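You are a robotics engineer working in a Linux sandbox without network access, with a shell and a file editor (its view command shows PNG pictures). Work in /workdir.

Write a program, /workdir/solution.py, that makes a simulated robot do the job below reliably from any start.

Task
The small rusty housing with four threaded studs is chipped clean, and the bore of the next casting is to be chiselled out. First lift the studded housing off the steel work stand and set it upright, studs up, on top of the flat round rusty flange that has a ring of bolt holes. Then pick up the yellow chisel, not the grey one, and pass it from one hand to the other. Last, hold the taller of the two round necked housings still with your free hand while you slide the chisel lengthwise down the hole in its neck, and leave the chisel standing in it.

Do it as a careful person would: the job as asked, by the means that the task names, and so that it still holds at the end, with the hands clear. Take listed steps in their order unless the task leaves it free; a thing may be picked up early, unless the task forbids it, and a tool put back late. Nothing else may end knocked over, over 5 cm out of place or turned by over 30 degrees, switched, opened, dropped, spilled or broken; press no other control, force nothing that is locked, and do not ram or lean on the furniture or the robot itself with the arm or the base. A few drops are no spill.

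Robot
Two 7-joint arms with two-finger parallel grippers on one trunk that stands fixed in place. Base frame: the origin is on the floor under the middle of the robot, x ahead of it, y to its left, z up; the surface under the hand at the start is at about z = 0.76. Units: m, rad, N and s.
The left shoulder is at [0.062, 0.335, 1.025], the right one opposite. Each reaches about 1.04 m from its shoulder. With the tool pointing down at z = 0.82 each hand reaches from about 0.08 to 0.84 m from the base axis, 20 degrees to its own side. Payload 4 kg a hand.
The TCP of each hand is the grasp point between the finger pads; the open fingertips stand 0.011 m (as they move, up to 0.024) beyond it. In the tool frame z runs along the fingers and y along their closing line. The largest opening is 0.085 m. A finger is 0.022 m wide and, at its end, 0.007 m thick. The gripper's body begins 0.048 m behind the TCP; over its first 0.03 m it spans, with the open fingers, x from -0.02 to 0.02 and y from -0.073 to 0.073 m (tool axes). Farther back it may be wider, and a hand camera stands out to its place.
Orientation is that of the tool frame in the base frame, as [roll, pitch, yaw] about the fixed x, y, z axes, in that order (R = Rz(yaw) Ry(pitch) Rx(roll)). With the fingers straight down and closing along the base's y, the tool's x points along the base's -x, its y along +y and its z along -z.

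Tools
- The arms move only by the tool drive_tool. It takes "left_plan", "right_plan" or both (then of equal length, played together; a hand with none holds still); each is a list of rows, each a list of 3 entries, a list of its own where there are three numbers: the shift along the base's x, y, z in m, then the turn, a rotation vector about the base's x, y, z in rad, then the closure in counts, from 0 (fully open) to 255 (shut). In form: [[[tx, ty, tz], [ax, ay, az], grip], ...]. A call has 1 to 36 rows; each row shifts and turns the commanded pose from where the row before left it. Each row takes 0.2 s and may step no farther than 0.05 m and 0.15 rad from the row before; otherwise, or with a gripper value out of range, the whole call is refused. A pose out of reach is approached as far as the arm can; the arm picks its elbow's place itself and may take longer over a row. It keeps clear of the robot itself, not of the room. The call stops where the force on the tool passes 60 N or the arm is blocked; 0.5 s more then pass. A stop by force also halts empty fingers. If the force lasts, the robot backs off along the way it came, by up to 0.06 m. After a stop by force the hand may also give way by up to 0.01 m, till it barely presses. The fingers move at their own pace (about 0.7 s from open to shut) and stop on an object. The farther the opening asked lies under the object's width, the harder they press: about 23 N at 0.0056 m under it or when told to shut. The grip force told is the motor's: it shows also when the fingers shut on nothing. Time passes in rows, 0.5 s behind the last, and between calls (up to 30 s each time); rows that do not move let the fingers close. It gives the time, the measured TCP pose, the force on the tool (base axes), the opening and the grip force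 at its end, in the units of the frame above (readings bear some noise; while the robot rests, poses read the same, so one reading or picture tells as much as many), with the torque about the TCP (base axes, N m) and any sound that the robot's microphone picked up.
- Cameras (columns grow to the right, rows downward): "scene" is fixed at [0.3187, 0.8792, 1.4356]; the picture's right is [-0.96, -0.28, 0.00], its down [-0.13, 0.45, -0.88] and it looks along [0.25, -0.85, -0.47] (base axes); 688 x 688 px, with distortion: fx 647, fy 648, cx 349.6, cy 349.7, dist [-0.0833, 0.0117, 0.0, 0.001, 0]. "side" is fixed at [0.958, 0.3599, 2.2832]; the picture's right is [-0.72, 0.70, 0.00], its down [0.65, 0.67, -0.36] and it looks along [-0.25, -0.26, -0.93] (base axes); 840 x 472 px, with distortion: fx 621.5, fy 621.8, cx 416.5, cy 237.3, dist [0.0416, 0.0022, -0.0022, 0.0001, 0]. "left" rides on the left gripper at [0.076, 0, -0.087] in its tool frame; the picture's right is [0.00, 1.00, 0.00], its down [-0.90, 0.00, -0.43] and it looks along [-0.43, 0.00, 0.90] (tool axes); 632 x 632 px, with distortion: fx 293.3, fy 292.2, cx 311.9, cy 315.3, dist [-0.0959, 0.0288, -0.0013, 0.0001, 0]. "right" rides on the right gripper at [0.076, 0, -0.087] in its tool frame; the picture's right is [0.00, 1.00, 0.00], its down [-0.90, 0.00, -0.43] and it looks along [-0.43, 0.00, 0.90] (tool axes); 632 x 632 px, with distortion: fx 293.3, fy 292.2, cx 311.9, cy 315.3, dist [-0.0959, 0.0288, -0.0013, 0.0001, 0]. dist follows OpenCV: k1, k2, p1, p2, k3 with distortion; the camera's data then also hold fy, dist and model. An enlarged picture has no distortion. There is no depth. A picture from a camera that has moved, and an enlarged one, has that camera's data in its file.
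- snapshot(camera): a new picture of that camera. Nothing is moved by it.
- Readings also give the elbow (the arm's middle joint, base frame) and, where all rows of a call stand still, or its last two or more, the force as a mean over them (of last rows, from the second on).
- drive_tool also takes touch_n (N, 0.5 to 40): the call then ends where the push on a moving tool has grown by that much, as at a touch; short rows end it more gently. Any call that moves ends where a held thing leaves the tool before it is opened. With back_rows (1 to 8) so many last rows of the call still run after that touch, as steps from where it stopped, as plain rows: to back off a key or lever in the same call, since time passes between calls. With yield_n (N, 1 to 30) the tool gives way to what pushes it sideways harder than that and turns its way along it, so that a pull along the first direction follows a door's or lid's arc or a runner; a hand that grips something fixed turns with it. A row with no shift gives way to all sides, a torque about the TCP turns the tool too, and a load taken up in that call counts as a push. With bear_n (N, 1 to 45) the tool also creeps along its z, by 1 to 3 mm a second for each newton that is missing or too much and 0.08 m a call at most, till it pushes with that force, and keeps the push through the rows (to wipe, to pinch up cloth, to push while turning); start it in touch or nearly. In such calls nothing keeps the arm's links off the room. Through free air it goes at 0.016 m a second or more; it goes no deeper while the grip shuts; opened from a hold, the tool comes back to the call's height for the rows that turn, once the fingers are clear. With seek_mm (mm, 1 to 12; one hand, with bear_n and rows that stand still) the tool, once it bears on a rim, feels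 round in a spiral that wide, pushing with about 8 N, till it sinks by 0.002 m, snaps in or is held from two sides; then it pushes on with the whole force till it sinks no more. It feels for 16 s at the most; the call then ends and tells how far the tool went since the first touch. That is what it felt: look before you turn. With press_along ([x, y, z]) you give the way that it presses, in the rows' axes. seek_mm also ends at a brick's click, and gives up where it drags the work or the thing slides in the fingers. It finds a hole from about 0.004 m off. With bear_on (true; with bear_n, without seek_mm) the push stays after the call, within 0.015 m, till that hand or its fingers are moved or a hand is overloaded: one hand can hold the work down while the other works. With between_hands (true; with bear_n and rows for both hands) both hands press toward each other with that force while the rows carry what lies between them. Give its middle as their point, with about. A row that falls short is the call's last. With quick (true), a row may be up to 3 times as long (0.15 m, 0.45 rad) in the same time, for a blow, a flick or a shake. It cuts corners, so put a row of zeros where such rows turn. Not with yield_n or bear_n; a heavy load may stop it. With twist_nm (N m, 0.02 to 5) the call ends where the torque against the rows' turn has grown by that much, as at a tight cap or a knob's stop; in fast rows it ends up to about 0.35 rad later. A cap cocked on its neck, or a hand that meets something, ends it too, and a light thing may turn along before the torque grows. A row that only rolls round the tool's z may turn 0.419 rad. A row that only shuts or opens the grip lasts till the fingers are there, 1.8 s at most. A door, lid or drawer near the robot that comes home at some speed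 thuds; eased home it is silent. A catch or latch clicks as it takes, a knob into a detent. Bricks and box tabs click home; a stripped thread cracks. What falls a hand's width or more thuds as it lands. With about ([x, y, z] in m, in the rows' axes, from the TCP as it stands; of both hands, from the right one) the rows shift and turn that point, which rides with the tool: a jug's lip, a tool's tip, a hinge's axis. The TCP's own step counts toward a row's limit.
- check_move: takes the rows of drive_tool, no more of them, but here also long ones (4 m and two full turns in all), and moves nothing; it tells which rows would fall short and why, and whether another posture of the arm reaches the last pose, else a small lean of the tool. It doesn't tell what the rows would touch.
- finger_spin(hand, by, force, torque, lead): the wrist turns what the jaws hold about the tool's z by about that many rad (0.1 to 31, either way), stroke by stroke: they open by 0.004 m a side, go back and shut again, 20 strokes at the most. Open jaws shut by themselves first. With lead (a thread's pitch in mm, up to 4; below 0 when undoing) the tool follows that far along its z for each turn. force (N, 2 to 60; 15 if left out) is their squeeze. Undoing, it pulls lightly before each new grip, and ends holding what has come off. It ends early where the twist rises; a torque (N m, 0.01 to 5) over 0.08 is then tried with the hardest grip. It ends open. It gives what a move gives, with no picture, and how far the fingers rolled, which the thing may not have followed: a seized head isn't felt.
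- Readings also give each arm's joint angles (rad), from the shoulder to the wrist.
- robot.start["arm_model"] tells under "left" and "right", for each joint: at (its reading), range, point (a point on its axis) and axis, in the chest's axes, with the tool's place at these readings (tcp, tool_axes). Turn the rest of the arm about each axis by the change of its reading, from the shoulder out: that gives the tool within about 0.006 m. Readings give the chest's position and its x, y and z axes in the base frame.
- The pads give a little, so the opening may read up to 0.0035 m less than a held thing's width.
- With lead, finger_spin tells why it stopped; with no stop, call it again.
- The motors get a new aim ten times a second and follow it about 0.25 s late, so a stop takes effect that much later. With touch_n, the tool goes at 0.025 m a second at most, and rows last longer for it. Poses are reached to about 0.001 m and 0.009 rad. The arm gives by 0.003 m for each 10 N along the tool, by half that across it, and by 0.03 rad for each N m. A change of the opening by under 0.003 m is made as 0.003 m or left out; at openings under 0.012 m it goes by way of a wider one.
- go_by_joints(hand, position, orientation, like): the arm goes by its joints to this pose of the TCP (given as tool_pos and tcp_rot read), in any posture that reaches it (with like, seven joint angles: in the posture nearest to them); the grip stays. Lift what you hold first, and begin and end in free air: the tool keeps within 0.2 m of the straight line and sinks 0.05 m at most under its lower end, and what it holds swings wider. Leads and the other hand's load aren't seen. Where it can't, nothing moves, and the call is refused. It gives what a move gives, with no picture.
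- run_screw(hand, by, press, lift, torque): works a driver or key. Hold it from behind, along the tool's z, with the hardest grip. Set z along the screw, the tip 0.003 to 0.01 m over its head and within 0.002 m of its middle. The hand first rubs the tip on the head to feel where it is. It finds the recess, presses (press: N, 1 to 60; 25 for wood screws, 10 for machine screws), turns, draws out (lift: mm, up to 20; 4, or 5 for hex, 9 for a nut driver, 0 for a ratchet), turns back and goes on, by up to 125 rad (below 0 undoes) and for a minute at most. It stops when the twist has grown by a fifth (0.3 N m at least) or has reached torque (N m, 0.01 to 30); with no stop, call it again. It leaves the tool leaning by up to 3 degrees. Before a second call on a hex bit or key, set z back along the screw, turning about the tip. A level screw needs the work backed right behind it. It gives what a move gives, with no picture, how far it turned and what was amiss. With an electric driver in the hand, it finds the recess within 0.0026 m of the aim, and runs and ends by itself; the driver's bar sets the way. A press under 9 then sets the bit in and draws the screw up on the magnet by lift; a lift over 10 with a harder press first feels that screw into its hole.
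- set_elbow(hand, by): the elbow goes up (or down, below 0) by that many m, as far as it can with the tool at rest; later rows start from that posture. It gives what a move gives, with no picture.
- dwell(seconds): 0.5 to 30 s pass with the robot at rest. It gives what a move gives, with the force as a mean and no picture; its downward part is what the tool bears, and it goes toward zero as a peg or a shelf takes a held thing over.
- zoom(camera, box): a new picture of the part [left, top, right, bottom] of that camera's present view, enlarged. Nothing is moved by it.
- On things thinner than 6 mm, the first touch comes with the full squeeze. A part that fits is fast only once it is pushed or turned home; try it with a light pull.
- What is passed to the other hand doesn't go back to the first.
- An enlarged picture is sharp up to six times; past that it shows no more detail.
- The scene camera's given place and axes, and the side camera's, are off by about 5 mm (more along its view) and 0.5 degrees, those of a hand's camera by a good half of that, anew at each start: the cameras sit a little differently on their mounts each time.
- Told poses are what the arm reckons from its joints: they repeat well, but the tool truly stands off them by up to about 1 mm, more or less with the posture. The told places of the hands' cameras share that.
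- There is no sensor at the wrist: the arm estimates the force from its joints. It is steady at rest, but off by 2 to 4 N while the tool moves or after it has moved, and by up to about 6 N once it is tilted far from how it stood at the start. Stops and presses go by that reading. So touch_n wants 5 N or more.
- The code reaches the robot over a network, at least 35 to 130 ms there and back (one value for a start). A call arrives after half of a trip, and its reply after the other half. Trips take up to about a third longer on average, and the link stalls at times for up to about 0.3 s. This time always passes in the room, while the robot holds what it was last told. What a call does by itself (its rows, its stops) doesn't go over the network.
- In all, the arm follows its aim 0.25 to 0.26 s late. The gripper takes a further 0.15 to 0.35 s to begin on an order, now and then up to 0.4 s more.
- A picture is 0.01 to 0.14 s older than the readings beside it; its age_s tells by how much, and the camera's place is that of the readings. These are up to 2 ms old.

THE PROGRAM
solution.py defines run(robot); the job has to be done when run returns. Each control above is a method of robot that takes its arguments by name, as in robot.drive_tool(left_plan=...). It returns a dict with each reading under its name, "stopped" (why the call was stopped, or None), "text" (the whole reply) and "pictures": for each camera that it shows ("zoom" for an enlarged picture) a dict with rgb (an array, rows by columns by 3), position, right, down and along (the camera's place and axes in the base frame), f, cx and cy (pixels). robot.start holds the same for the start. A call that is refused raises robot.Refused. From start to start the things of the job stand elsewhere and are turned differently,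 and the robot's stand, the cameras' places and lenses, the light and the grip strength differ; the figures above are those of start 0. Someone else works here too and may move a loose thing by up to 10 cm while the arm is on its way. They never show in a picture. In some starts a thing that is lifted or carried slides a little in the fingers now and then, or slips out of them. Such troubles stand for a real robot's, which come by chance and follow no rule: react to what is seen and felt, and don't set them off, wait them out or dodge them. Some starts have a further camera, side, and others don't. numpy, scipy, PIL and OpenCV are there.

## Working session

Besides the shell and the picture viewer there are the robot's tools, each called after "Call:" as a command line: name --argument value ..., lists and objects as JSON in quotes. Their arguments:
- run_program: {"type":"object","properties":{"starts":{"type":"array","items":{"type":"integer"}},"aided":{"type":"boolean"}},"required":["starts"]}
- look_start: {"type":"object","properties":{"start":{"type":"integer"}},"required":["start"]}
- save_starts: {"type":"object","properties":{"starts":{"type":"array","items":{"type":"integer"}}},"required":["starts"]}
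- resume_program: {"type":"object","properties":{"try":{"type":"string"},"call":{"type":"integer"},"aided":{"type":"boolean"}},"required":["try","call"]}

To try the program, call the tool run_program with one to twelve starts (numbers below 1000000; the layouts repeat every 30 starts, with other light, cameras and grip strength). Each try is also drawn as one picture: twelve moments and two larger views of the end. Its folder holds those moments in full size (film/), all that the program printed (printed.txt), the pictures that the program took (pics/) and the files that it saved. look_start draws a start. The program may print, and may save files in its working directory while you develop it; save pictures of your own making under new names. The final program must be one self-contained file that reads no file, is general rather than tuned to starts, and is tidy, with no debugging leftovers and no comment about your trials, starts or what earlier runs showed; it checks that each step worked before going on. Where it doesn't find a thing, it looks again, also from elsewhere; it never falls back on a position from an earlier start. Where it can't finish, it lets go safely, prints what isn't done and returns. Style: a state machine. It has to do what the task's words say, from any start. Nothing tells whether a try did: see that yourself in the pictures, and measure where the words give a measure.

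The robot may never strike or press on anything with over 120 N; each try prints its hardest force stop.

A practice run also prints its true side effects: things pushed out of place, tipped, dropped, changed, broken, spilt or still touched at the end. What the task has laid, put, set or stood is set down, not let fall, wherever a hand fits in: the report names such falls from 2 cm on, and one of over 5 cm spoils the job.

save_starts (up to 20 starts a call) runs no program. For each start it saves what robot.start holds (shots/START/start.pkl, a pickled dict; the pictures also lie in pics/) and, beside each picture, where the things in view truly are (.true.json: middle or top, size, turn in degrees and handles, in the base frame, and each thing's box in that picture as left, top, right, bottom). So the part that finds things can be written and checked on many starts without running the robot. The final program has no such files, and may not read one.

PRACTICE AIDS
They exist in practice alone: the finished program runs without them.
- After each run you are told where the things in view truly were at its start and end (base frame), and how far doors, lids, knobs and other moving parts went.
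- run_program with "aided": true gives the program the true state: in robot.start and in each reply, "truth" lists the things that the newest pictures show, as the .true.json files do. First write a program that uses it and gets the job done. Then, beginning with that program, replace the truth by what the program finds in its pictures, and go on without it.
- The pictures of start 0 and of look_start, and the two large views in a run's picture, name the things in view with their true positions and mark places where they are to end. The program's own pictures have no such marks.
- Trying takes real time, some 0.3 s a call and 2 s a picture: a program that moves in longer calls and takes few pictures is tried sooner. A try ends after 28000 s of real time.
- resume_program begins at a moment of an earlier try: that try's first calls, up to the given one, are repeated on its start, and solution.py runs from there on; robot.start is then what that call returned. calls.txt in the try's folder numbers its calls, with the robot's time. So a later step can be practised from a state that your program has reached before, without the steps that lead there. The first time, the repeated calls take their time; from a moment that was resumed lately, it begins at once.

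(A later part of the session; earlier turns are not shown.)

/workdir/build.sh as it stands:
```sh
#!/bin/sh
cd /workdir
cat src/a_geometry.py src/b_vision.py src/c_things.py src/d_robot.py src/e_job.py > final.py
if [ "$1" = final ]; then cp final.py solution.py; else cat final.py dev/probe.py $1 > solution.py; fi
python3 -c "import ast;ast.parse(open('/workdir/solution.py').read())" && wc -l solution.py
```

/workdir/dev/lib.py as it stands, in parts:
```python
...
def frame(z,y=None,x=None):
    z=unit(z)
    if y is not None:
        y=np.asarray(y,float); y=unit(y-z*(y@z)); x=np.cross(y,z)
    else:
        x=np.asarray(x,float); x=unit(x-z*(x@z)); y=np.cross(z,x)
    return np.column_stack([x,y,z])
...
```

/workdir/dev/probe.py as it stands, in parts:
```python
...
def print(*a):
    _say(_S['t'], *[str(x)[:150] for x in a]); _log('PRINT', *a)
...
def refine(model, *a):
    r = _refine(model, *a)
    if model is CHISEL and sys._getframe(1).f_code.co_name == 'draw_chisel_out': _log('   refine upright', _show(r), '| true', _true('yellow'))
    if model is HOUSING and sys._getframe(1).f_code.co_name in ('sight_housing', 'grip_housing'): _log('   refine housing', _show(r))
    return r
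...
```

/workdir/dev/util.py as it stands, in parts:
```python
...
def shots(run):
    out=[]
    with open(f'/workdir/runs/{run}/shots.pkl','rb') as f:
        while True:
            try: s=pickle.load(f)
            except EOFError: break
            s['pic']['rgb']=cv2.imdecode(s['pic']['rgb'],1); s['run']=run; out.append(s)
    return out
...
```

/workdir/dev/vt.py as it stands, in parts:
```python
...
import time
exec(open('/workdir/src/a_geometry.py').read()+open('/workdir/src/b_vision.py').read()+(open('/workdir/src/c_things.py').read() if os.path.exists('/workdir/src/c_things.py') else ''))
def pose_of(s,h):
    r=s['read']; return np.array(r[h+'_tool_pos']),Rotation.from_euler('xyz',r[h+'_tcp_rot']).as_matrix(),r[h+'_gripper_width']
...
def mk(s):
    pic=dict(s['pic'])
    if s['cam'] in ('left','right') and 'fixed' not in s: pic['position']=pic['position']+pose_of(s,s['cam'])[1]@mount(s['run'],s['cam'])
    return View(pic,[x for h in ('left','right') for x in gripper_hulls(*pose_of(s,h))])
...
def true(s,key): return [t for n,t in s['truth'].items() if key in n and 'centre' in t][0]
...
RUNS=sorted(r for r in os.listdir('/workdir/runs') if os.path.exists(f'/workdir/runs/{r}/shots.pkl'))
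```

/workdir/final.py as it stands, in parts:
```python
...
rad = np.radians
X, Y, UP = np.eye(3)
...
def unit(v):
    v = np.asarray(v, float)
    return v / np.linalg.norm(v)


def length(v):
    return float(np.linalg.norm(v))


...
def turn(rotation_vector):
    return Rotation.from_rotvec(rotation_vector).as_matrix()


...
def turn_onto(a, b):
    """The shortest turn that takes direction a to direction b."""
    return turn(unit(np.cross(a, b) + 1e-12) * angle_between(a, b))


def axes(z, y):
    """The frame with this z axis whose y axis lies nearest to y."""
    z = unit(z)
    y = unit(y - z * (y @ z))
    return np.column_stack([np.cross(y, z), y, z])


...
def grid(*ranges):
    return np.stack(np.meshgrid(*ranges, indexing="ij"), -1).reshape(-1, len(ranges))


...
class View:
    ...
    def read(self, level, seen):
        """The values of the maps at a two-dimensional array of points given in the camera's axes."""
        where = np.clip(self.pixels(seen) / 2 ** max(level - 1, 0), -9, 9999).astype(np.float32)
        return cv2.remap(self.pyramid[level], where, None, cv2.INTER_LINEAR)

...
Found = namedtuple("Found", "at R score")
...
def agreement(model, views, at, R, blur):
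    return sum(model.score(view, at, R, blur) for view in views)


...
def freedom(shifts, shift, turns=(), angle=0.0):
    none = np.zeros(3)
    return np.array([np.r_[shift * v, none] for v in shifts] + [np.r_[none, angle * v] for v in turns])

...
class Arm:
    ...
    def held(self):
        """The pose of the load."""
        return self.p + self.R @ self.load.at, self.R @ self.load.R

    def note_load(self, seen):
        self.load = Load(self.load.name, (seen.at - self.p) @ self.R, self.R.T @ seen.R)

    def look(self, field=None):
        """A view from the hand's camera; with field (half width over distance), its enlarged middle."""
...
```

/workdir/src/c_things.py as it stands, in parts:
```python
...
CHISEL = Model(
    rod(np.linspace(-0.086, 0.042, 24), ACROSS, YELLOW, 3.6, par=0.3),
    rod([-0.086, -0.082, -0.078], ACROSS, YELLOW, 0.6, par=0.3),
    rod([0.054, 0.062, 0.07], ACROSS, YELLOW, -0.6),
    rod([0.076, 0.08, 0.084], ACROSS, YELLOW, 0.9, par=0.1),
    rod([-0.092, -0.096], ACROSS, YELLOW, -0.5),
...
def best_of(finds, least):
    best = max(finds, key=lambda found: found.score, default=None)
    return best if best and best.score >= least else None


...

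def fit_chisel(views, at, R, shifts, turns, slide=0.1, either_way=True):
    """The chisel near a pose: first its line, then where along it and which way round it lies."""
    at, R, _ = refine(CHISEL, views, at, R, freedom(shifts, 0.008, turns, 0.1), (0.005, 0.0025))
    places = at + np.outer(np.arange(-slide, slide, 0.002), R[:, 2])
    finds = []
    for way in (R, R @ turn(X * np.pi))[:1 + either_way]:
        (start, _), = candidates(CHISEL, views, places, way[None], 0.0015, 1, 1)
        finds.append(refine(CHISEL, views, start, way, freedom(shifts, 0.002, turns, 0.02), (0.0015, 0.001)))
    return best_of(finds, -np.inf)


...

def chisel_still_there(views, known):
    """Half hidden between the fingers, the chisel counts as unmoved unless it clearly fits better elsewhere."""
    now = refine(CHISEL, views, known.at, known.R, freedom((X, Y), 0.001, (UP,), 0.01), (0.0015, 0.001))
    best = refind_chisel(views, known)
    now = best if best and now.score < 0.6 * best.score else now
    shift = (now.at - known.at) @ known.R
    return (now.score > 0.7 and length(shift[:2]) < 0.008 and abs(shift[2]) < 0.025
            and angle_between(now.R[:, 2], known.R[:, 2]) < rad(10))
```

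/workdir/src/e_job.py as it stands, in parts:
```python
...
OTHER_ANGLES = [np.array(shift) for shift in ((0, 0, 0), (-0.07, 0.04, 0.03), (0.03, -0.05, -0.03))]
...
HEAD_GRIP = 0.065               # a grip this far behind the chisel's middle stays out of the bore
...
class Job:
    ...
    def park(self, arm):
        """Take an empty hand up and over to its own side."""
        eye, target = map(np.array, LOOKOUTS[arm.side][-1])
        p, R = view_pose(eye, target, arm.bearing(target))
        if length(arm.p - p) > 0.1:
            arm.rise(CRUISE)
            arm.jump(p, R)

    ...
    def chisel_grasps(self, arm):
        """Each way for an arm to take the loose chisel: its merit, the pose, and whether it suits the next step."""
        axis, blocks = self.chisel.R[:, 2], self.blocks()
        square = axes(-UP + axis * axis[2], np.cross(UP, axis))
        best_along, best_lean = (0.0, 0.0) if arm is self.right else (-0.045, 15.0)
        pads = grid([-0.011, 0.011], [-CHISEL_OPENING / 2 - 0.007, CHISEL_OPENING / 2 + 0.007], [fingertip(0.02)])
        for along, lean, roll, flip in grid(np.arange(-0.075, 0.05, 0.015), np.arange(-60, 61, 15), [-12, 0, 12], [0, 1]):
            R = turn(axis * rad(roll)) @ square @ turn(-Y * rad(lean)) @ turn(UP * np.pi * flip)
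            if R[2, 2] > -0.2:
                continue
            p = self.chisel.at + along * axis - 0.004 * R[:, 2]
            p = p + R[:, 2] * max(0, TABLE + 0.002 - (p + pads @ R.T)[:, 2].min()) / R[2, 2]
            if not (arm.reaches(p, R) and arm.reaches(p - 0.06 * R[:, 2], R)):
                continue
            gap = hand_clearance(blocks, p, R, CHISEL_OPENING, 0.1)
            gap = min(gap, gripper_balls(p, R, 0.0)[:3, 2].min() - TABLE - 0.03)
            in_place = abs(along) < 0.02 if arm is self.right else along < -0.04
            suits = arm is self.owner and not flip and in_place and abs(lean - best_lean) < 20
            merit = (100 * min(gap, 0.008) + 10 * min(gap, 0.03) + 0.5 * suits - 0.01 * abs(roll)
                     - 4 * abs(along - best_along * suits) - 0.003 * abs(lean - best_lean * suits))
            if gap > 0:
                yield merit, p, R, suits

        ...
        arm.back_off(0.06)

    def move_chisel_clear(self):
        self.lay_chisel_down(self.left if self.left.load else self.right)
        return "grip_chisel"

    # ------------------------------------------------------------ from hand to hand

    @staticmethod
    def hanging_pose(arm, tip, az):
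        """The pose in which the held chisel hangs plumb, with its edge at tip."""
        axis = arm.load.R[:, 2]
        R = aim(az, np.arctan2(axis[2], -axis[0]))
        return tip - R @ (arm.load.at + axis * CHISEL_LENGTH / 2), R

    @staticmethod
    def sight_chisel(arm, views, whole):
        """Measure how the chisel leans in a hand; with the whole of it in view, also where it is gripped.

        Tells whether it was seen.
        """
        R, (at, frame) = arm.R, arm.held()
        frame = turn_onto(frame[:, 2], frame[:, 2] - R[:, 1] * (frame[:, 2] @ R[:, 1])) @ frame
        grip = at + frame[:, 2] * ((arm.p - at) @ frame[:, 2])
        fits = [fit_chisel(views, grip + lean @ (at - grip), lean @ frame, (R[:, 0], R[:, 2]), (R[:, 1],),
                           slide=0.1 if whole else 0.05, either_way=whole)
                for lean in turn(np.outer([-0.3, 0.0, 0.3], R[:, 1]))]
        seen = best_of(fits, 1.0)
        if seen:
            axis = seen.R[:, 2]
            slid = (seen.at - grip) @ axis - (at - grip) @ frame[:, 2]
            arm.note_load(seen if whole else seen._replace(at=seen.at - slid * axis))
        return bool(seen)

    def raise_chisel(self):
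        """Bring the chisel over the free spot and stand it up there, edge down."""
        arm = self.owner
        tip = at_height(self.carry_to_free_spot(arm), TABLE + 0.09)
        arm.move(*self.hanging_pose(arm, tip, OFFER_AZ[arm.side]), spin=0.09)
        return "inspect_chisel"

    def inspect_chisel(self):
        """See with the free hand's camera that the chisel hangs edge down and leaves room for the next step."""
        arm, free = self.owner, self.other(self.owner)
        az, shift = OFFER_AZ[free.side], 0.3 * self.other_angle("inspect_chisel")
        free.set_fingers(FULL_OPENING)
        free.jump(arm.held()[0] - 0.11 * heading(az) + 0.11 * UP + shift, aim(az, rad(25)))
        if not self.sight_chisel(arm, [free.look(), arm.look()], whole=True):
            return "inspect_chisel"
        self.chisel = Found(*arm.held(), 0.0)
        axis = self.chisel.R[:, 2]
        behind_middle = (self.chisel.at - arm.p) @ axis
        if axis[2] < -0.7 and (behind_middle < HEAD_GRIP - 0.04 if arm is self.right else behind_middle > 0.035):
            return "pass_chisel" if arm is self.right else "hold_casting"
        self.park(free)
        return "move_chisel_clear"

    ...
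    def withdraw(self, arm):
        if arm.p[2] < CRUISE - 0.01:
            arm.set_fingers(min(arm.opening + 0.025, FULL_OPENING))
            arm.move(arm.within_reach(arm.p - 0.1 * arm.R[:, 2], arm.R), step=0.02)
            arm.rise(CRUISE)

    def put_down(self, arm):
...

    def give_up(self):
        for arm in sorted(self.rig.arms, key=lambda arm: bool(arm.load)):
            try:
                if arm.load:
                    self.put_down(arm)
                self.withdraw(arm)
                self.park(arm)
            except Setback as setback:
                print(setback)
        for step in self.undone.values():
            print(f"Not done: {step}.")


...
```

View /workdir/view/a.png

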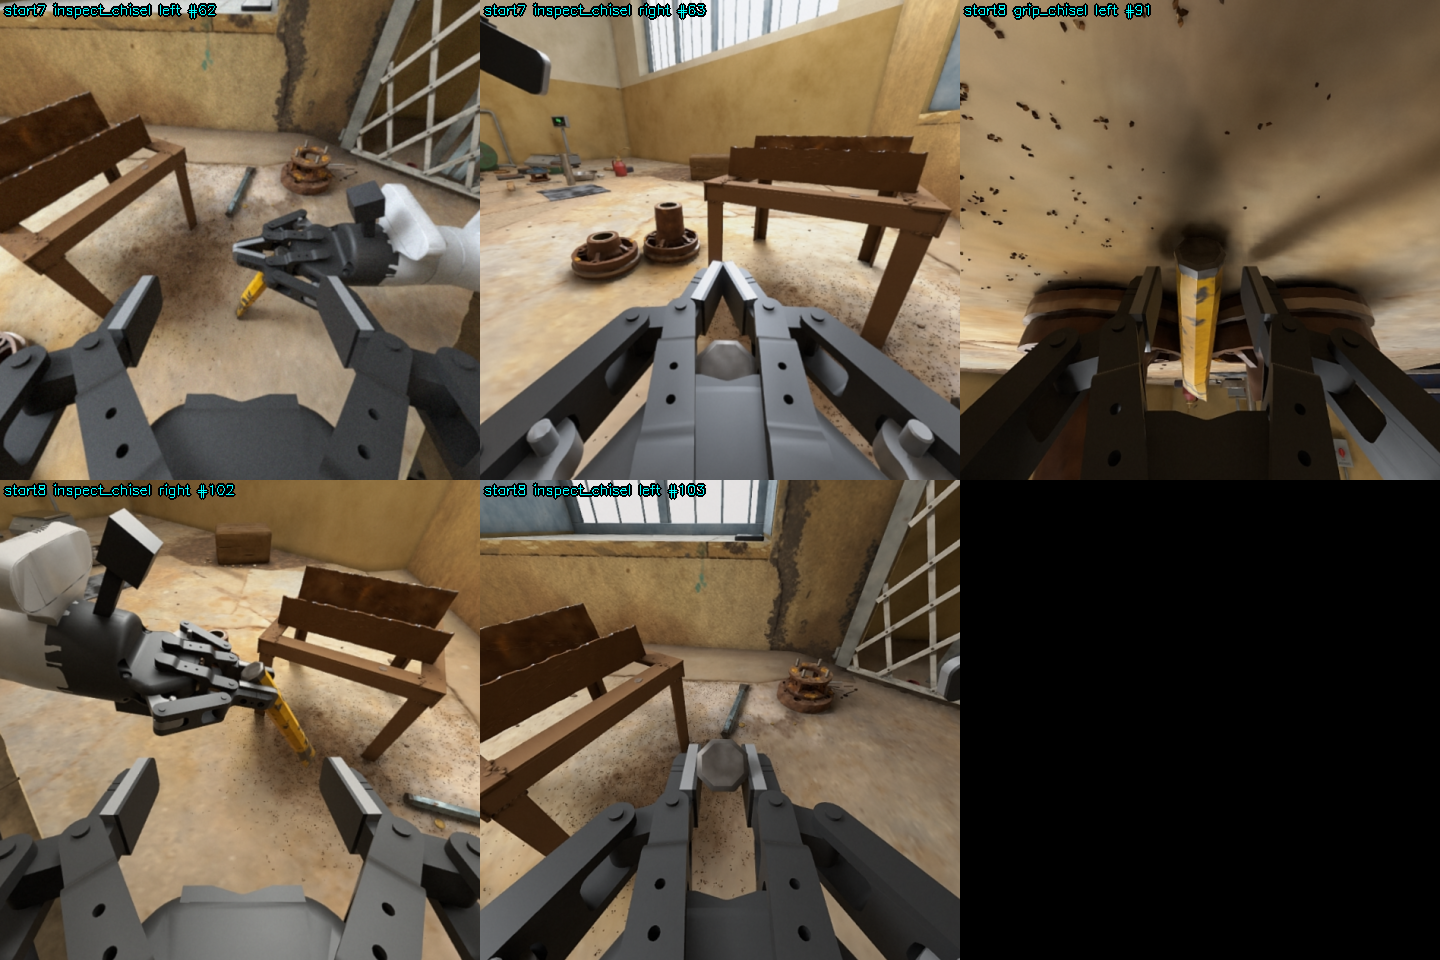

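```bash
cd /workdir && cat > /tmp/s3.py <<'E'
exec(open('/workdir/dev/vt.py').read())
import re
np.set_printoptions(precision=3,suppress=True,linewidth=200)
items=[]
for run in [r for r in RUNS if r[:3] in ('021','022')]:
    S={s['call']:s for s in shots(run)}
    L=open(f'/workdir/runs/{run}/log.txt').read().split('\n'); n=0
    for i,l in enumerate(L):
        if 'sight_chisel' in l:
            calls=[]; j=i-1
            while 'snapshot' in L[j]:
                calls.insert(0,int(L[j].split()[0][1:])); j-=1
            if len(calls)!=2: continue
            if 'False' in l:
                n+=1
                if n>3: continue
            A=[np.array([float(x) for x in m.split(',')]) for m in re.findall(r'array\(\[([^\]]*)\]\)',l)]
            V=[mk(S[c]) for c in calls]; s=S[calls[0]]
            h=S[calls[1]]['cam']
            p,R,_=pose_of(s,h); at=A[0]; frame=turn_onto(UP,unit(A[1]))
            grip = at + frame[:, 2] * ((p - at) @ frame[:, 2])
            T=true(s,'yellow'); out=''
            for W in (V,V[:1]):
                fits = [fit_chisel(W, grip + lean @ (at - grip), lean @ frame, (R[:, 0], R[:, 2]), (R[:, 1],), slide=0.1, either_way=True) for lean in turn(np.outer([-0.3, 0.0, 0.3], R[:, 1]))]
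                b=best_of(fits,-9)
                out+=f" | s{b.score:.2f} err{((b.at-T['centre'])*1000).round(0)} {b.R[:,2].round(2)}"
            print(run[2:],calls[0],h[0],l.split()[2][0],out,'tilt',T['tilt'])
E
python3 /tmp/s3.py
```

```text
1_start1 73 r T  | s2.17 err[-2. -2.  1.] [-0.02 -0.02 -1.  ] | s1.94 err[-0. -0. -1.] [ 0.  0. -1.] tilt 90
1_start1 122 l F  | s0.58 err[  2.   2. -21.] [ 0.1   0.09 -0.99] | s1.18 err[-3. -3. 30.] [-0.1  -0.09  0.99] tilt 98
1_start1 126 l F  | s0.79 err[  4.   1. -25.] [ 0.1   0.09 -0.99] | s1.62 err[  5.   2. -31.] [ 0.13  0.07 -0.99] tilt 98
1_start1 130 l F  | s0.67 err[  4.   1. -24.] [ 0.1   0.09 -0.99] | s1.41 err[-0. -1.  9.] [-0.12 -0.07  0.99] tilt 98
1_start12 59 r T  | s2.19 err[-2. -1. -1.] [-0.02 -0.02 -1.  ] | s2.03 err[-0.  1. -6.] [ 0.01  0.01 -1.  ] tilt 90
1_start12 98 l T  | s0.38 err[ 30.  26. -45.] [ 0.69  0.64 -0.33] | s0.68 err[ 28.  25. -41.] [ 0.68  0.65 -0.33] tilt 90
1_start16 59 r T  | s1.80 err[-0. -0. -1.] [-0.01  0.   -1.  ] | s1.87 err[ 1.  1. -5.] [ 0.    0.01 -1.  ] tilt 90
1_start16 119 l T  | s1.90 err[ 1. -1. -1.] [-0.   -0.01 -1.  ] | s1.85 err[ 0. -0. -3.] [-0.02  0.01 -1.  ] tilt 90
1_start2 59 r T  | s2.05 err[-1. -0.  1.] [-0.   -0.01 -1.  ] | s1.97 err[ 1.  2. -3.] [ 0.02  0.01 -1.  ] tilt 91
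1_start2 121 l T  | s2.06 err[ 0. -1. -5.] [ 0.01 -0.01 -1.  ] | s1.88 err[ 0. -1. -3.] [ 0.01 -0.01 -1.  ] tilt 89
1_start3 60 r T  | s1.70 err[4. 1. 2.] [ 0.01  0.   -1.  ] | s1.96 err[ 4.  1. -6.] [ 0.01 -0.   -1.  ] tilt 90
1_start3 129 l F  | s0.54 err[ 3. -2. -5.] [ 0.   -0.05 -1.  ] | s2.15 err[ 3. -3. -9.] [-0.04  0.09  1.  ] tilt 87
1_start3 133 l F  | s0.47 err[ 4. -3. -7.] [-0.01 -0.04 -1.  ] | s2.42 err[  3.  -3. -11.] [-0.05  0.1   0.99] tilt 87
1_start3 137 l F  | s0.46 err[ 4. -3. -6.] [-0.01 -0.04 -1.  ] | s2.32 err[  3.  -3. -12.] [-0.06  0.11  0.99] tilt 87
1_start4 59 r T  | s2.06 err[3. 2. 1.] [ 0.01  0.01 -1.  ] | s2.06 err[ 3.  2. -5.] [ 0.01  0.01 -1.  ] tilt 90
1_start4 112 l F  | s0.61 err[  4.  -2. -23.] [ 0.11  0.04 -0.99] | s1.16 err[-2. -3. 30.] [-0.12 -0.03  0.99] tilt 96
1_start4 116 l F  | s0.79 err[  4.  -2. -22.] [ 0.11  0.04 -0.99] | s1.69 err[-0. -2. 12.] [-0.13 -0.02  0.99] tilt 96
1_start4 120 l F  | s0.66 err[  4.  -2. -22.] [ 0.11  0.04 -0.99] | s1.56 err[-0. -2. 12.] [-0.13 -0.02  0.99] tilt 96
1_start5 59 r T  | s1.86 err[-1. -1. -0.] [-0.01 -0.01 -1.  ] | s1.82 err[-1. -1. -6.] [-0.01 -0.01 -1.  ] tilt 90
1_start9 60 r T  | s1.90 err[-0. -0.  1.] [-0.03 -0.03 -1.  ] | s1.95 err[ 3.  3. -5.] [ 0.01  0.01 -1.  ] tilt 90
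1_start9 169 l F  | s0.85 err[  6.  -3. -27.] [ 0.19  0.03 -0.98] | s1.23 err[-2. -4. 15.] [-0.19 -0.03  0.98] tilt 102
1_start9 173 l F  | s1.00 err[  6.  -3. -28.] [ 0.19  0.03 -0.98] | s1.43 err[  6.  -3. -29.] [ 0.23 -0.01 -0.97] tilt 102
1_start9 177 l F  | s0.88 err[  6.  -3. -28.] [ 0.19  0.03 -0.98] | s1.23 err[  6.  -3. -29.] [ 0.21  0.01 -0.98] tilt 102
1_start9 197 l T  | s0.99 err[  6.  -3. -28.] [ 0.18  0.03 -0.98] | s1.48 err[-2. -3. 10.] [-0.19 -0.02  0.98] tilt 102
2_start1 59 r T  | s2.21 err[-3. -2. -0.] [-0.02 -0.03 -1.  ] | s1.93 err[-2. -1. -1.] [-0.   -0.01 -1.  ] tilt 90
2_start10 113 r T  | s1.70 err[5. 3. 1.] [ 0.07  0.06 -1.  ] | s1.86 err[ 2. -0. -9.] [ 0.02  0.01 -1.  ] tilt 91
2_start10 167 l T  | s2.27 err[ 2. -1. -1.] [ 0.05 -0.04 -1.  ] | s1.65 err[ 2. -1. -1.] [ 0.05 -0.04 -1.  ] tilt 86
2_start3 75 r T  | s1.75 err[ 2. -1. -5.] [-0.01 -0.01 -1.  ] | s2.03 err[ 4.  1. -5.] [ 0.01  0.01 -1.  ] tilt 90
2_start4 59 r T  | s1.98 err[0. 0. 2.] [-0.03 -0.03 -1.  ] | s2.02 err[ 2.  2. -4.] [ 0.02  0.02 -1.  ] tilt 91
2_start6 83 r T  | s1.45 err[2. 1. 1.] [ 0.04  0.03 -1.  ] | s1.85 err[ 1.  0. -6.] [ 0.03  0.02 -1.  ] tilt 90
2_start7 62 r F  | s0.42 err[-17. -17.  41.] [ 0.57  0.57 -0.6 ] | s0.69 err[-3. -3. 82.] [ 0.67  0.67 -0.3 ] tilt 107
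2_start7 66 r F  | s0.07 err[-4. -4. 78.] [ 0.67  0.67 -0.34] | s0.72 err[-1. -1. 85.] [ 0.65  0.65 -0.38] tilt 107
2_start7 70 r F  | s0.66 err[-14. -13.  50.] [-0.31 -0.29  0.9 ] | s0.70 err[-3. -3. 81.] [ 0.68  0.66 -0.33] tilt 107
2_start8 59 r T  | s2.11 err[-2. -1. -2.] [ 0.01  0.01 -1.  ] | s0.65 err[-27. -26. -22.] [ 0.65  0.65 -0.38] tilt 90
2_start8 102 l F  | s0.71 err[-13.  12.  29.] [-0.34  0.36  0.87] | s2.16 err[-13.  12.  29.] [-0.35  0.36  0.86] tilt 111
2_start8 106 l F  | s0.84 err[-14.  12.  30.] [-0.34  0.36  0.87] | s2.37 err[-14.  12.  30.] [-0.34  0.35  0.87] tilt 111
2_start8 110 l F  | s0.78 err[-14.  11.  30.] [-0.34  0.36  0.87] | s2.29 err[-13.  11.  30.] [-0.34  0.36  0.87] tilt 111
2_start9 59 r T  | s1.89 err[-1.  0.  2.] [-0.03 -0.03 -1.  ] | s1.93 err[ 1.  2. -5.] [-0.01 -0.01 -1.  ] tilt 90
```

```bash
cd /workdir && python3 - <<'E'
p='src/c_things.py'; s=open(p).read()
s=s.replace('''def chisel_still_there(views, known):''','''def find_held_chisel(views, grip, frame, slides, ways):
    """The chisel through the point grip, leaning about the y axis of frame, with its middle one of slides away."""
    lean, slide, way = grid(rad(np.arange(-36, 37, 3)), slides, ways).T
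    leaning = frame @ turn(np.outer(lean, Y))
    at, R = grip + slide[:, None] * leaning[:, :, 2], leaning @ turn(np.outer(way, Y))
    scores, loose = agreement(CHISEL, views, at, R, 0.003), freedom(frame.T[::2], 0.003, frame.T[1:2], 0.03)
    starts = [np.where(way == each, scores, -np.inf).argmax() for each in ways]
    return best_of([refine(CHISEL, views, at[start], R[start], loose, (0.002, 0.001)) for start in starts], LEAST)


def chisel_still_there(views, known):''')
open('/tmp/c_new.py','w').write(s)
E
cat > /tmp/s4.py <<'E'
exec(open('/workdir/dev/vt.py').read())
exec(open('/tmp/c_new.py').read()); LEAST=-9
import re
np.set_printoptions(precision=3,suppress=True,linewidth=200)
items=[]
for run in [r for r in RUNS if r[:3] in ('021','022')]:
    S={s['call']:s for s in shots(run)}
    L=open(f'/workdir/runs/{run}/log.txt').read().split('\n'); n=0
    for i,l in enumerate(L):
        if 'sight_chisel' in l:
            calls=[]; j=i-1
            while 'snapshot' in L[j] or 'find_mouths' in L[j]:
                if 'snapshot' in L[j]: calls.insert(0,int(L[j].split()[0][1:]))
                j-=1
            if 'False' in l:
                n+=1
                if n>2: continue
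            A=[np.array([float(x) for x in m.split(',')]) for m in re.findall(r'array\(\[([^\]]*)\]\)',l)]
            V=[mk(S[c]) for c in calls]; s=S[calls[0]]; whole=len(calls)==2
            h=S[calls[1]]['cam'] if whole else 'left'
            p,R,_=pose_of(s,h); at=A[0]; frame=axes(A[1]-R[:,1]*(A[1]@R[:,1]),R[:,1])
            behind=(at-p)@frame[:,2]; grip = at - frame[:, 2] * behind
            T=true(s,'yellow'); t=time.time()
            b=find_held_chisel(V,grip,frame,np.arange(-0.09,0.091,0.004) if whole else behind+np.arange(-0.048,0.05,0.004),[0,np.pi] if whole else [0])
            print(run[2:],calls[0],h[0],whole,l.split()[2][0],f" | s{b.score:.2f} err{((b.at-T['centre'])*1000).round(0)} {b.R[:,2].round(2)} was {A[1]}",'tilt',T['tilt'],'%.1fs'%(time.time()-t))
E
python3 /tmp/s4.py
```

```text
1_start1 73 r True T  | s2.16 err[-2. -2.  1.] [-0.02 -0.02 -1.  ] was [-0.02 -0.02 -1.  ] tilt 90 0.3s
1_start1 85 l False T  | s2.74 err[ -0.  -1. -45.] [ 0.01 -0.01 -1.  ] was [ 0.01 -0.01 -1.  ] tilt 90 0.1s
1_start1 122 l True F  | s0.56 err[  2.   2. -21.] [ 0.1   0.09 -0.99] was [ 0.2  -0.01 -0.98] tilt 98 0.3s
1_start1 126 l True F  | s0.78 err[  5.   1. -28.] [ 0.09  0.11 -0.99] was [ 0.2  -0.01 -0.98] tilt 98 0.3s
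1_start12 59 r True T  | s2.19 err[-2. -1. -1.] [-0.02 -0.02 -1.  ] was [-0.02 -0.02 -1.  ] tilt 90 0.3s
1_start12 98 l True T  | s2.36 err[-0.  0. -5.] [-0. -0. -1.] was [-0. -0. -1.] tilt 90 0.3s
1_start12 104 l False T  | s3.04 err[-1.  1. -2.] [ 0.01 -0.01 -1.  ] was [ 0.01 -0.01 -1.  ] tilt 90 0.1s
1_start16 59 r True T  | s1.82 err[-0. -0. -1.] [-0.01 -0.   -1.  ] was [-0.01 -0.   -1.  ] tilt 90 0.3s
1_start16 119 l True T  | s1.91 err[ 1. -1. -1.] [-0.   -0.01 -1.  ] was [-0.   -0.01 -1.  ] tilt 90 0.3s
1_start16 125 l False T  | s2.91 err[ 0.  1. -2.] [-0.02  0.02 -1.  ] was [-0.01  0.02 -1.  ] tilt 90 0.1s
1_start2 59 r True T  | s2.08 err[-1. -0.  1.] [-0.   -0.01 -1.  ] was [-0.   -0.01 -1.  ] tilt 91 0.3s
1_start2 121 l True T  | s2.06 err[ 0. -1. -5.] [ 0.01 -0.01 -1.  ] was [ 0.01 -0.01 -1.  ] tilt 89 0.3s
1_start2 127 l False T  | s2.98 err[ 0. -0.  1.] [ 0.  0. -1.] was [ 0.01 -0.   -1.  ] tilt 90 0.1s
1_start3 60 r True T  | s1.67 err[4. 1. 2.] [ 0.01  0.   -1.  ] was [-0.   -0.01 -1.  ] tilt 90 0.3s
1_start3 72 l False T  | s2.48 err[  1.  -2. -51.] [ 0.01 -0.01 -1.  ] was [ 0.01 -0.01 -1.  ] tilt 90 0.1s
1_start3 129 l True F  | s0.55 err[  4.  -5. -28.] [ 0.03 -0.09 -1.  ] was [ 0.1  -0.15 -0.98] tilt 87 0.3s
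1_start3 133 l True F  | s0.55 err[  4.  -5. -28.] [ 0.03 -0.1  -0.99] was [ 0.1  -0.15 -0.98] tilt 87 0.3s
1_start4 59 r True T  | s2.06 err[3. 2. 1.] [ 0.01  0.01 -1.  ] was [ 0.01  0.01 -1.  ] tilt 90 0.3s
1_start4 71 l False T  | s2.67 err[  1.  -2. -44.] [ 0.   -0.01 -1.  ] was [ 0.   -0.01 -1.  ] tilt 90 0.1s
1_start4 112 l True F  | s0.59 err[  4.  -2. -22.] [ 0.11  0.04 -0.99] was [ 0.21 -0.06 -0.98] tilt 96 0.3s
1_start4 116 l True F  | s0.76 err[  4.  -2. -22.] [ 0.11  0.04 -0.99] was [ 0.21 -0.06 -0.98] tilt 96 0.3s
1_start5 59 r True T  | s1.86 err[-1. -1. -0.] [-0.01 -0.01 -1.  ] was [-0.01 -0.01 -1.  ] tilt 90 0.3s
1_start5 71 l False T  | s2.59 err[  0.  -0. -45.] [-0.  0. -1.] was [-0.  0. -1.] tilt 90 0.1s
1_start9 60 r True T  | s1.90 err[-0. -0.  1.] [-0.03 -0.03 -1.  ] was [-0.03 -0.03 -1.  ] tilt 90 0.3s
1_start9 72 l False T  | s2.72 err[ -0.  -1. -43.] [ 0.01 -0.01 -1.  ] was [ 0.01 -0.01 -1.  ] tilt 90 0.1s
1_start9 169 l True F  | s0.85 err[  4.  -3. -16.] [ 0.23 -0.01 -0.97] was [ 0.26 -0.04 -0.96] tilt 102 0.3s
1_start9 173 l True F  | s0.99 err[  6.  -3. -28.] [ 0.19  0.03 -0.98] was [ 0.26 -0.04 -0.96] tilt 102 0.3s
1_start9 197 l True T  | s1.01 err[  6.  -3. -28.] [ 0.18  0.03 -0.98] was [ 0.18  0.03 -0.98] tilt 102 0.3s
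1_start9 203 l False T  | s2.76 err[  1.  -3. -42.] [ 0.04 -0.05 -1.  ] was [ 0.04 -0.04 -1.  ] tilt 91 0.1s
2_start1 59 r True T  | s2.20 err[-3. -2. -0.] [-0.02 -0.03 -1.  ] was [-0.02 -0.03 -1.  ] tilt 90 0.3s
2_start1 71 l False T  | s2.76 err[ -0.  -1. -44.] [ 0.01 -0.02 -1.  ] was [ 0.01 -0.02 -1.  ] tilt 90 0.1s
2_start1 107 l False T  | s2.86 err[-1.  1. -2.] [-0.12  0.12 -0.99] was [-0.12  0.12 -0.99] tilt 90 0.1s
2_start10 113 r True T  | s1.70 err[5. 3. 1.] [ 0.07  0.06 -1.  ] was [ 0.07  0.06 -1.  ] tilt 91 0.3s
2_start10 125 l False T  | s2.18 err[  1.   1. -46.] [-0.02  0.02 -1.  ] was [-0.02  0.02 -1.  ] tilt 90 0.1s
2_start10 167 l True T  | s2.27 err[ 2. -1. -1.] [ 0.05 -0.04 -1.  ] was [ 0.05 -0.04 -1.  ] tilt 86 0.3s
2_start10 173 l False T  | s2.82 err[ 2. -1.  2.] [ 0.01 -0.01 -1.  ] was [ 0.01 -0.01 -1.  ] tilt 90 0.1s
2_start3 75 r True T  | s1.71 err[ 1. -2.  3.] [-0.05 -0.05 -1.  ] was [-0.01 -0.01 -1.  ] tilt 90 0.3s
2_start3 87 l False T  | s2.53 err[  1.  -1. -49.] [ 0.01 -0.02 -1.  ] was [ 0.01 -0.02 -1.  ] tilt 90 0.1s
2_start3 124 l False T  | s2.67 err[ 1. -0.  0.] [-0.13  0.14 -0.98] was [-0.13  0.14 -0.98] tilt 90 0.1s
2_start4 59 r True T  | s1.98 err[0. 0. 2.] [-0.02 -0.03 -1.  ] was [-0.03 -0.03 -1.  ] tilt 91 0.3s
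2_start4 71 l False T  | s2.69 err[  1.  -1. -44.] [ 0.01 -0.   -1.  ] was [ 0.01 -0.   -1.  ] tilt 90 0.1s
2_start4 111 l False T  | s2.65 err[ 0. -1. -0.] [-0.12  0.13 -0.98] was [-0.12  0.13 -0.98] tilt 90 0.1s
2_start6 83 r True T  | s1.44 err[2. 1. 1.] [ 0.04  0.03 -1.  ] was [ 0.04  0.03 -1.  ] tilt 90 0.3s
2_start6 95 l False T  | s2.57 err[  0.   1. -44.] [ 0.01 -0.01 -1.  ] was [ 0.01 -0.01 -1.  ] tilt 90 0.1s
2_start7 62 r True F  | s0.76 err[1. 1. 8.] [ 0.2   0.2  -0.96] was [ 0. -0. -1.] tilt 107 0.3s
2_start7 66 r True F  | s0.74 err[ 1.  1. 11.] [ 0.22  0.22 -0.95] was [ 0. -0. -1.] tilt 107 0.3s
2_start8 59 r True T  | s2.14 err[-2. -1. -1.] [-0. -0. -1.] was [ 0.  0. -1.] tilt 90 0.3s
2_start8 102 l True F  | s0.70 err[-13.  12.  29.] [-0.35  0.35  0.87] was [-0.01 -0.01 -1.  ] tilt 111 0.3s
2_start8 106 l True F  | s0.82 err[-14.  12.  30.] [-0.34  0.35  0.87] was [-0.01 -0.01 -1.  ] tilt 111 0.3s
2_start9 59 r True T  | s1.89 err[-1.  0.  2.] [-0.03 -0.03 -1.  ] was [-0.03 -0.03 -1.  ] tilt 90 0.3s
2_start9 71 l False T  | s2.76 err[ -0.   1. -43.] [ 0.01 -0.02 -1.  ] was [ 0.01 -0.02 -1.  ] tilt 90 0.1s
2_start9 111 l False T  | s2.64 err[-1.  0.  0.] [-0.12  0.14 -0.98] was [-0.12  0.14 -0.98] tilt 90 0.1s
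```

```bash
cd /workdir && python3 - <<'E'
p='src/c_things.py'; s=open(p).read()
s=s.replace('''def chisel_still_there(views, known):''','''def find_held_chisel(views, grip, frame, either_way):
    """The chisel running through the point grip, leaning about the y axis of frame and slid along its length."""
    ways = (0.0, np.pi)[:1 + either_way]
    lean, slide, way = grid(rad(np.arange(-36, 37, 3)), np.arange(-0.1, 0.101, 0.004), ways).T
    leaning = frame @ turn(np.outer(lean, Y))
    at, R = grip + slide[:, None] * leaning[:, :, 2], leaning @ turn(np.outer(way, Y))
    scores, loose = agreement(CHISEL, views, at, R, 0.003), freedom(frame.T[::2], 0.003, frame.T[1:2], 0.03)
    starts = [np.where(way == each, scores, -np.inf).argmax() for each in ways]
    return best_of([refine(CHISEL, views, at[start], R[start], loose, (0.002, 0.001)) for start in starts], 0.5)


def chisel_still_there(views, known):''')
s=s.replace("def fit_chisel(views, at, R, shifts, turns, slide=0.1, either_way=True):","def fit_chisel(views, at, R, shifts, turns):")
s=s.replace("np.arange(-slide, slide, 0.002)","np.arange(-0.1, 0.1, 0.002)").replace("for way in (R, R @ turn(X * np.pi))[:1 + either_way]:","for way in (R, R @ turn(X * np.pi)):")
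open(p,'w').write(s)
p='src/e_job.py'; s=open(p).read()
old=s[s.index("        R, (at, frame) = arm.R, arm.held()\n"):s.index("    def raise_chisel")]
new='''        across, (at, frame) = arm.R[:, 1], arm.held()
        frame = axes(frame[:, 2] - across * (frame[:, 2] @ across), across)
        overhang = (at - arm.p) @ frame[:, 2]
        grip = at - overhang * frame[:, 2]
        seen = find_held_chisel(views, grip, frame, either_way=whole)
        if seen:
            slid = (seen.at - grip) @ seen.R[:, 2] - overhang
            arm.note_load(seen if whole else seen._replace(at=seen.at - slid * seen.R[:, 2]))
        return bool(seen)

'''
s=s.replace(old,new)
old=s[s.index("        if not self.sight_chisel(arm, [free.look(), arm.look()], whole=True):"):s.index("    @staticmethod\n    def take_by_head")]
new='''        seen = self.sight_chisel(arm, [free.look(), arm.look()], whole=True)
        if not seen and self.visits["inspect_chisel"] % len(OTHER_ANGLES):
            return "inspect_chisel"
        self.chisel = Found(*arm.held(), 0.0)
        axis = self.chisel.R[:, 2]
        overhang = (self.chisel.at - arm.p) @ axis
        if seen and axis[2] < -0.7 and (overhang < HEAD_GRIP - 0.04 if arm is self.right else overhang > 0.035):
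            return "pass_chisel" if arm is self.right else "hold_casting"
        self.park(free)
        return "move_chisel_clear"

'''
s=s.replace(old,new)
s=s.replace("in_place = abs(along) < 0.02 if arm is self.right else along < -0.04","in_place = abs(along - best_along) < (0.02 if arm is self.right else 0.01)")
old=s[s.index("    def give_up(self):"):s.index("        for step in self.undone.values():")]
new='''    def give_up(self):
        for arm in sorted(self.rig.arms, key=lambda arm: bool(arm.load)):
            for _ in range(3):
                try:
                    if arm.load:
                        self.put_down(arm)
                    self.withdraw(arm)
                    self.park(arm)
                    break
                except Setback as setback:
                    print(f"give_up: {setback}")
'''
s=s.replace(old,new)
open(p,'w').write(s)
E
./lg 022_start10 "== grip_chisel" 100 | cut -c1-200
```

```text
== grip_chisel
#44 122.9 go_by right [0.458,-0.3,1.1] F[0.9,-1.6,-1.2] w0.0851  
#45 124.6 drive[1] right [0.458,-0.3,1.1] F[0.9,-1.5,-1.2] w0.0441  
#46 126.4 drive[6] right [0.458,-0.302,0.876] F[-0.2,-0.2,0.9] w0.0441  
   refind_chisel -> [ 0.455 -0.3    0.771] z[-0.64  0.77  0.  ] s4.06 | true [0.454,-0.299,0.771] y130.0 t0 
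#48 128.2 drive[3] right [0.456,-0.3,0.825] F[-0.7,-1.8,-1.0] w0.0441  
#49 130.4 drive[8] touch right [0.455,-0.3,0.787] F[-0.1,-2.4,-0.2] w0.0441  
   refind_chisel -> [ 0.494 -0.34   0.771] z[-0.64  0.77 -0.  ] s2.52 | true [0.495,-0.341,0.771] y131.0 t0 
   chisel_still_there -> False | true [0.495,-0.341,0.771] y131.0 t0 
#51 131.8 drive[1] right [0.454,-0.3,0.787] F[1.0,-2.1,-0.6] w0.0441  
#52 134.1 drive[5] right [0.456,-0.299,0.886] F[0.3,-2.1,-1.1] w0.0441  
== find_chisel
#53 136.7 drive[6] right [0.455,-0.299,1.099] F[0.1,-1.9,0.1] w0.0441  
#54 138.4 drive[1] right [0.456,-0.3,1.099] F[-0.3,-3.1,0.0] w0.0851  
#55 144.4 go_by right [0.418,-0.407,1.132] F[-1.3,-1.3,-1.9] w0.0851  
#57 150.1 go_by right [0.396,-0.188,1.132] F[0.9,-2.4,1.3] w0.0851  
   find_standing_chisel -> None | true [0.495,-0.341,0.771] y131.0 t0 
   find_flat_chisel -> [ 0.498 -0.343  0.771] z[-0.66  0.76 -0.  ] s3.83 | true [0.495,-0.341,0.771] y131.0 t0 
   find_loose_chisel -> [ 0.498 -0.343  0.771] z[-0.66  0.76 -0.  ] s3.83 | true [0.495,-0.341,0.771] y131.0 t0 
== grip_chisel
#59 154.3 go_by right [0.499,-0.344,1.1] F[0.0,-1.5,-0.6] w0.0851  
#60 155.7 drive[1] right [0.498,-0.344,1.1] F[0.1,-1.6,-0.5] w0.0445  
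#61 158.2 drive[6] right [0.499,-0.342,0.877] F[0.0,-1.1,-0.5] w0.0445  
   refind_chisel -> [ 0.496 -0.342  0.771] z[-0.64  0.77 -0.  ] s4.09 | true [0.495,-0.341,0.771] y131.0 t0 
#63 159.8 drive[3] right [0.496,-0.342,0.825] F[0.5,-1.6,-1.0] w0.0445  
#64 162.0 drive[8] touch right [0.496,-0.341,0.786] F[0.7,-2.1,1.3] w0.0445  
   refind_chisel -> [ 0.496 -0.342  0.771] z[-0.64  0.77 -0.  ] s2.89 | true [0.495,-0.341,0.771] y131.0 t0 
   chisel_still_there -> True | true [0.495,-0.341,0.771] y131.0 t0 
#66 164.4 drive[1] right [0.496,-0.341,0.787] F[-1.5,-2.8,3.1] w0.022  
#67 165.5 drive[2] right [0.497,-0.341,0.807] F[1.2,-1.6,-6.6] w0.022  
#68 167.4 drive[3] right [0.497,-0.341,0.919] F[0.4,-1.7,-5.1] w0.022  
== raise_chisel
#69 171.3 drive[13] right [0.522,0.032,0.919] F[1.1,-2.5,-5.5] w0.022  
#70 176.0 go_by right [0.521,0.032,0.92] F[0.9,-1.4,-5.9] w0.022  
#71 177.4 drive[18] right [0.525,0.035,0.927] F[-1.2,-1.2,0.5] w0.0  HEARD : thud
stopped in ro stopped in row 4 (right hand): the held thing left the tool; the commanded 
PRINT raise_chisel: the chisel slipped out of the right hand
== recover
#72 178.6 drive[1] right [0.525,0.035,0.926] F[-1.1,-1.5,-0.1] w0.0247  
#73 180.2 drive[5] right [0.503,0.013,1.022] F[0.9,-3.1,0.6] w0.0247  
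#74 181.9 drive[2] right [0.504,0.013,1.099] F[-1.4,-1.3,-1.0] w0.0247  
== find_chisel
#75 183.2 drive[1] right [0.504,0.013,1.099] F[-1.4,-1.2,-0.8] w0.0851  
#76 185.2 go_by right [0.463,-0.07,1.155] F[-0.9,-1.1,-1.0] w0.0851  
#78 189.8 go_by right [0.333,0.093,1.161] F[0.3,-2.1,-0.5] w0.0851  
   find_standing_chisel -> None | true [0.512,0.042,0.771] y-144.0 t0 
   find_flat_chisel -> [0.517 0.046 0.771] z[-0.81 -0.59 -0.  ] s3.65 | true [0.512,0.042,0.771] y-144.0 t0 
   find_loose_chisel -> [0.517 0.046 0.771] z[-0.81 -0.59 -0.  ] s3.65 | true [0.512,0.042,0.771] y-144.0 t0 
== grip_chisel
#80 194.1 go_by right [0.509,0.04,1.099] F[-1.4,-1.4,0.5] w0.0851  
#81 195.4 drive[1] right [0.509,0.04,1.099] F[-1.6,-1.4,0.4] w0.0441  
#82 197.9 drive[6] right [0.518,0.047,0.878] F[0.1,-1.7,-0.5] w0.0441  
   refind_chisel -> [0.514 0.043 0.771] z[-0.82 -0.58  0.  ] s4.07 | true [0.512,0.042,0.771] y-144.0 t0 
#84 199.7 drive[3] right [0.513,0.042,0.825] F[0.9,-1.0,0.7] w0.0441  
#85 201.8 drive[8] touch right [0.514,0.044,0.786] F[-0.5,-0.8,0.3] w0.0441  
   refind_chisel -> [0.514 0.043 0.771] z[-0.81 -0.59 -0.  ] s3.17 | true [0.512,0.042,0.771] y-144.0 t0 
   chisel_still_there -> True | true [0.512,0.042,0.771] y-144.0 t0 
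#87 204.3 drive[1] right [0.515,0.043,0.786] F[0.8,-1.4,-0.2] w0.022  
#88 205.6 drive[2] right [0.514,0.044,0.806] F[0.8,-1.3,-5.5] w0.022  
#89 206.9 drive[3] right [0.514,0.043,0.922] F[1.2,-2.4,-1.1] w0.0  HEARD : thud
stopped in ro stopped in row 3 (right hand): the held thing left the tool; the commanded 
PRINT grip_chisel: the chisel slipped out of the right hand
== recover
#90 208.1 drive[1] right [0.514,0.043,0.922] F[0.8,-2.9,-1.1] w0.0247  
#91 210.4 drive[5] right [0.515,0.043,1.021] F[0.6,-1.3,-0.3] w0.0247  
#92 211.4 drive[2] right [0.507,0.037,1.1] F[-1.6,-2.0,-1.5] w0.0247  
== find_chisel
#93 213.1 drive[1] right [0.506,0.037,1.1] F[-1.8,-1.6,-0.8] w0.0847  
#94 216.8 go_by right [0.533,-0.13,1.103] F[-0.4,-1.2,0.2] w0.0847  
#96 222.1 go_by right [0.407,0.026,1.096] F[-0.9,-3.3,-1.9] w0.0847  
   find_standing_chisel -> None | true [0.505,0.052,0.771] y-147.0 t44 
   find_flat_chisel -> [0.51  0.054 0.771] z[-0.84 -0.54  0.  ] s3.37 | true [0.505,0.052,0.771] y-147.0 t44 
   find_loose_chisel -> [0.51  0.054 0.771] z[-0.84 -0.54  0.  ] s3.37 | true [0.505,0.052,0.771] y-147.0 t44 
== grip_chisel
#98 227.0 go_by right [0.502,0.048,1.1] F[-0.6,-1.4,-1.2] w0.0847  
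#99 228.4 drive[1] right [0.502,0.048,1.1] F[-0.4,-1.5,-1.3] w0.0448  
#100 230.3 drive[6] right [0.509,0.053,0.876] F[1.0,-2.4,0.3] w0.0448  
   refind_chisel -> [0.507 0.051 0.771] z[-0.84 -0.55 -0.  ] s3.59 | true [0.505,0.052,0.771] y-147.0 t44 
#102 232.0 drive[3] right [0.507,0.05,0.826] F[-1.1,-3.4,0.2] w0.0448  
#103 234.4 drive[9] touch right [0.507,0.052,0.786] F[-0.7,-1.5,-0.3] w0.0448  
   refind_chisel -> [0.507 0.052 0.771] z[-0.84 -0.54 -0.  ] s3.02 | true [0.505,0.052,0.771] y-147.0 t44 
   chisel_still_there -> True | true [0.505,0.052,0.771] y-147.0 t44 
#105 236.8 drive[1] right [0.507,0.052,0.786] F[-0.8,-1.1,-0.3] w0.0217  
#106 238.0 drive[2] right [0.507,0.051,0.805] F[-0.3,-1.4,-6.3] w0.0217  
#107 239.1 drive[3] right [0.507,0.051,0.92] F[-0.2,-1.9,-7.7] w0.0217  
== raise_chisel
#108 239.9 drive[1] right [0.521,0.033,0.92] F[1.0,0.3,-5.2] w0.0217  
#109 241.4 go_by right [0.522,0.032,0.92] F[-1.6,-2.4,-5.2] w0.0217  
#110 246.3 drive[18] right [0.54,0.05,0.949] F[-0.1,-2.3,-8.0] w0.0217  
== inspect_chisel
#111 247.1 drive[1] left [0.455,0.462,1.166] F[-0.8,2.9,1.6] w0.0851  
#112 253.0 go_by left [0.472,0.138,1.058] F[0.6,5.6,-1.8] w0.0851  
   sight_chisel -> True held [(([0.554,0.064,0.948]),([ 0.07, 0.06,-1.  ]),'in tool',([-0.001,-0.   , 0.02 ]),([-1.  ,-0.  , 0.09]))] | true [0.549,0.061,0.947] y-2.0 t91
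== pass_chisel
#115 255.5 drive[1] left [0.472,0.138,1.058] F[0.7,5.7,-1.8] w0.0505  
#116 256.7 drive[3] left [0.518,0.089,1.037] F[-0.7,5.3,0.2] w0.0505  
#117 259.2 drive[10] touch left [0.55,0.059,1.013] F[-1.3,6.2,-1.9] w0.0505  
#118 261.1 drive[1] left [0.548,0.058,1.013] F[-1.0,2.7,0.1] w0.0217  
#119 262.5 drive[1] right [0.54,0.05,0.949] F[-0.9,-3.0,-0.1] w0.06  
#120 264.4 drive[3] right [0.508,0.018,0.948] F[-0.5,-1.5,-0.9] w0.06  
```

```bash
cd /workdir && python3 dev/mkinject.py 7:raise_chisel:2:1.0 8:hold_casting:2:1.0 11:hold_casting:2:0.95 13:hold_casting:2:0.9 14:hold_casting:2:0.6 15:insert_chisel:1:0.3 17:insert_chisel:1:0.7 18:hold_casting:2:1.0 && ./build.sh dev/inject.py
```

```text
1493 solution.py
```

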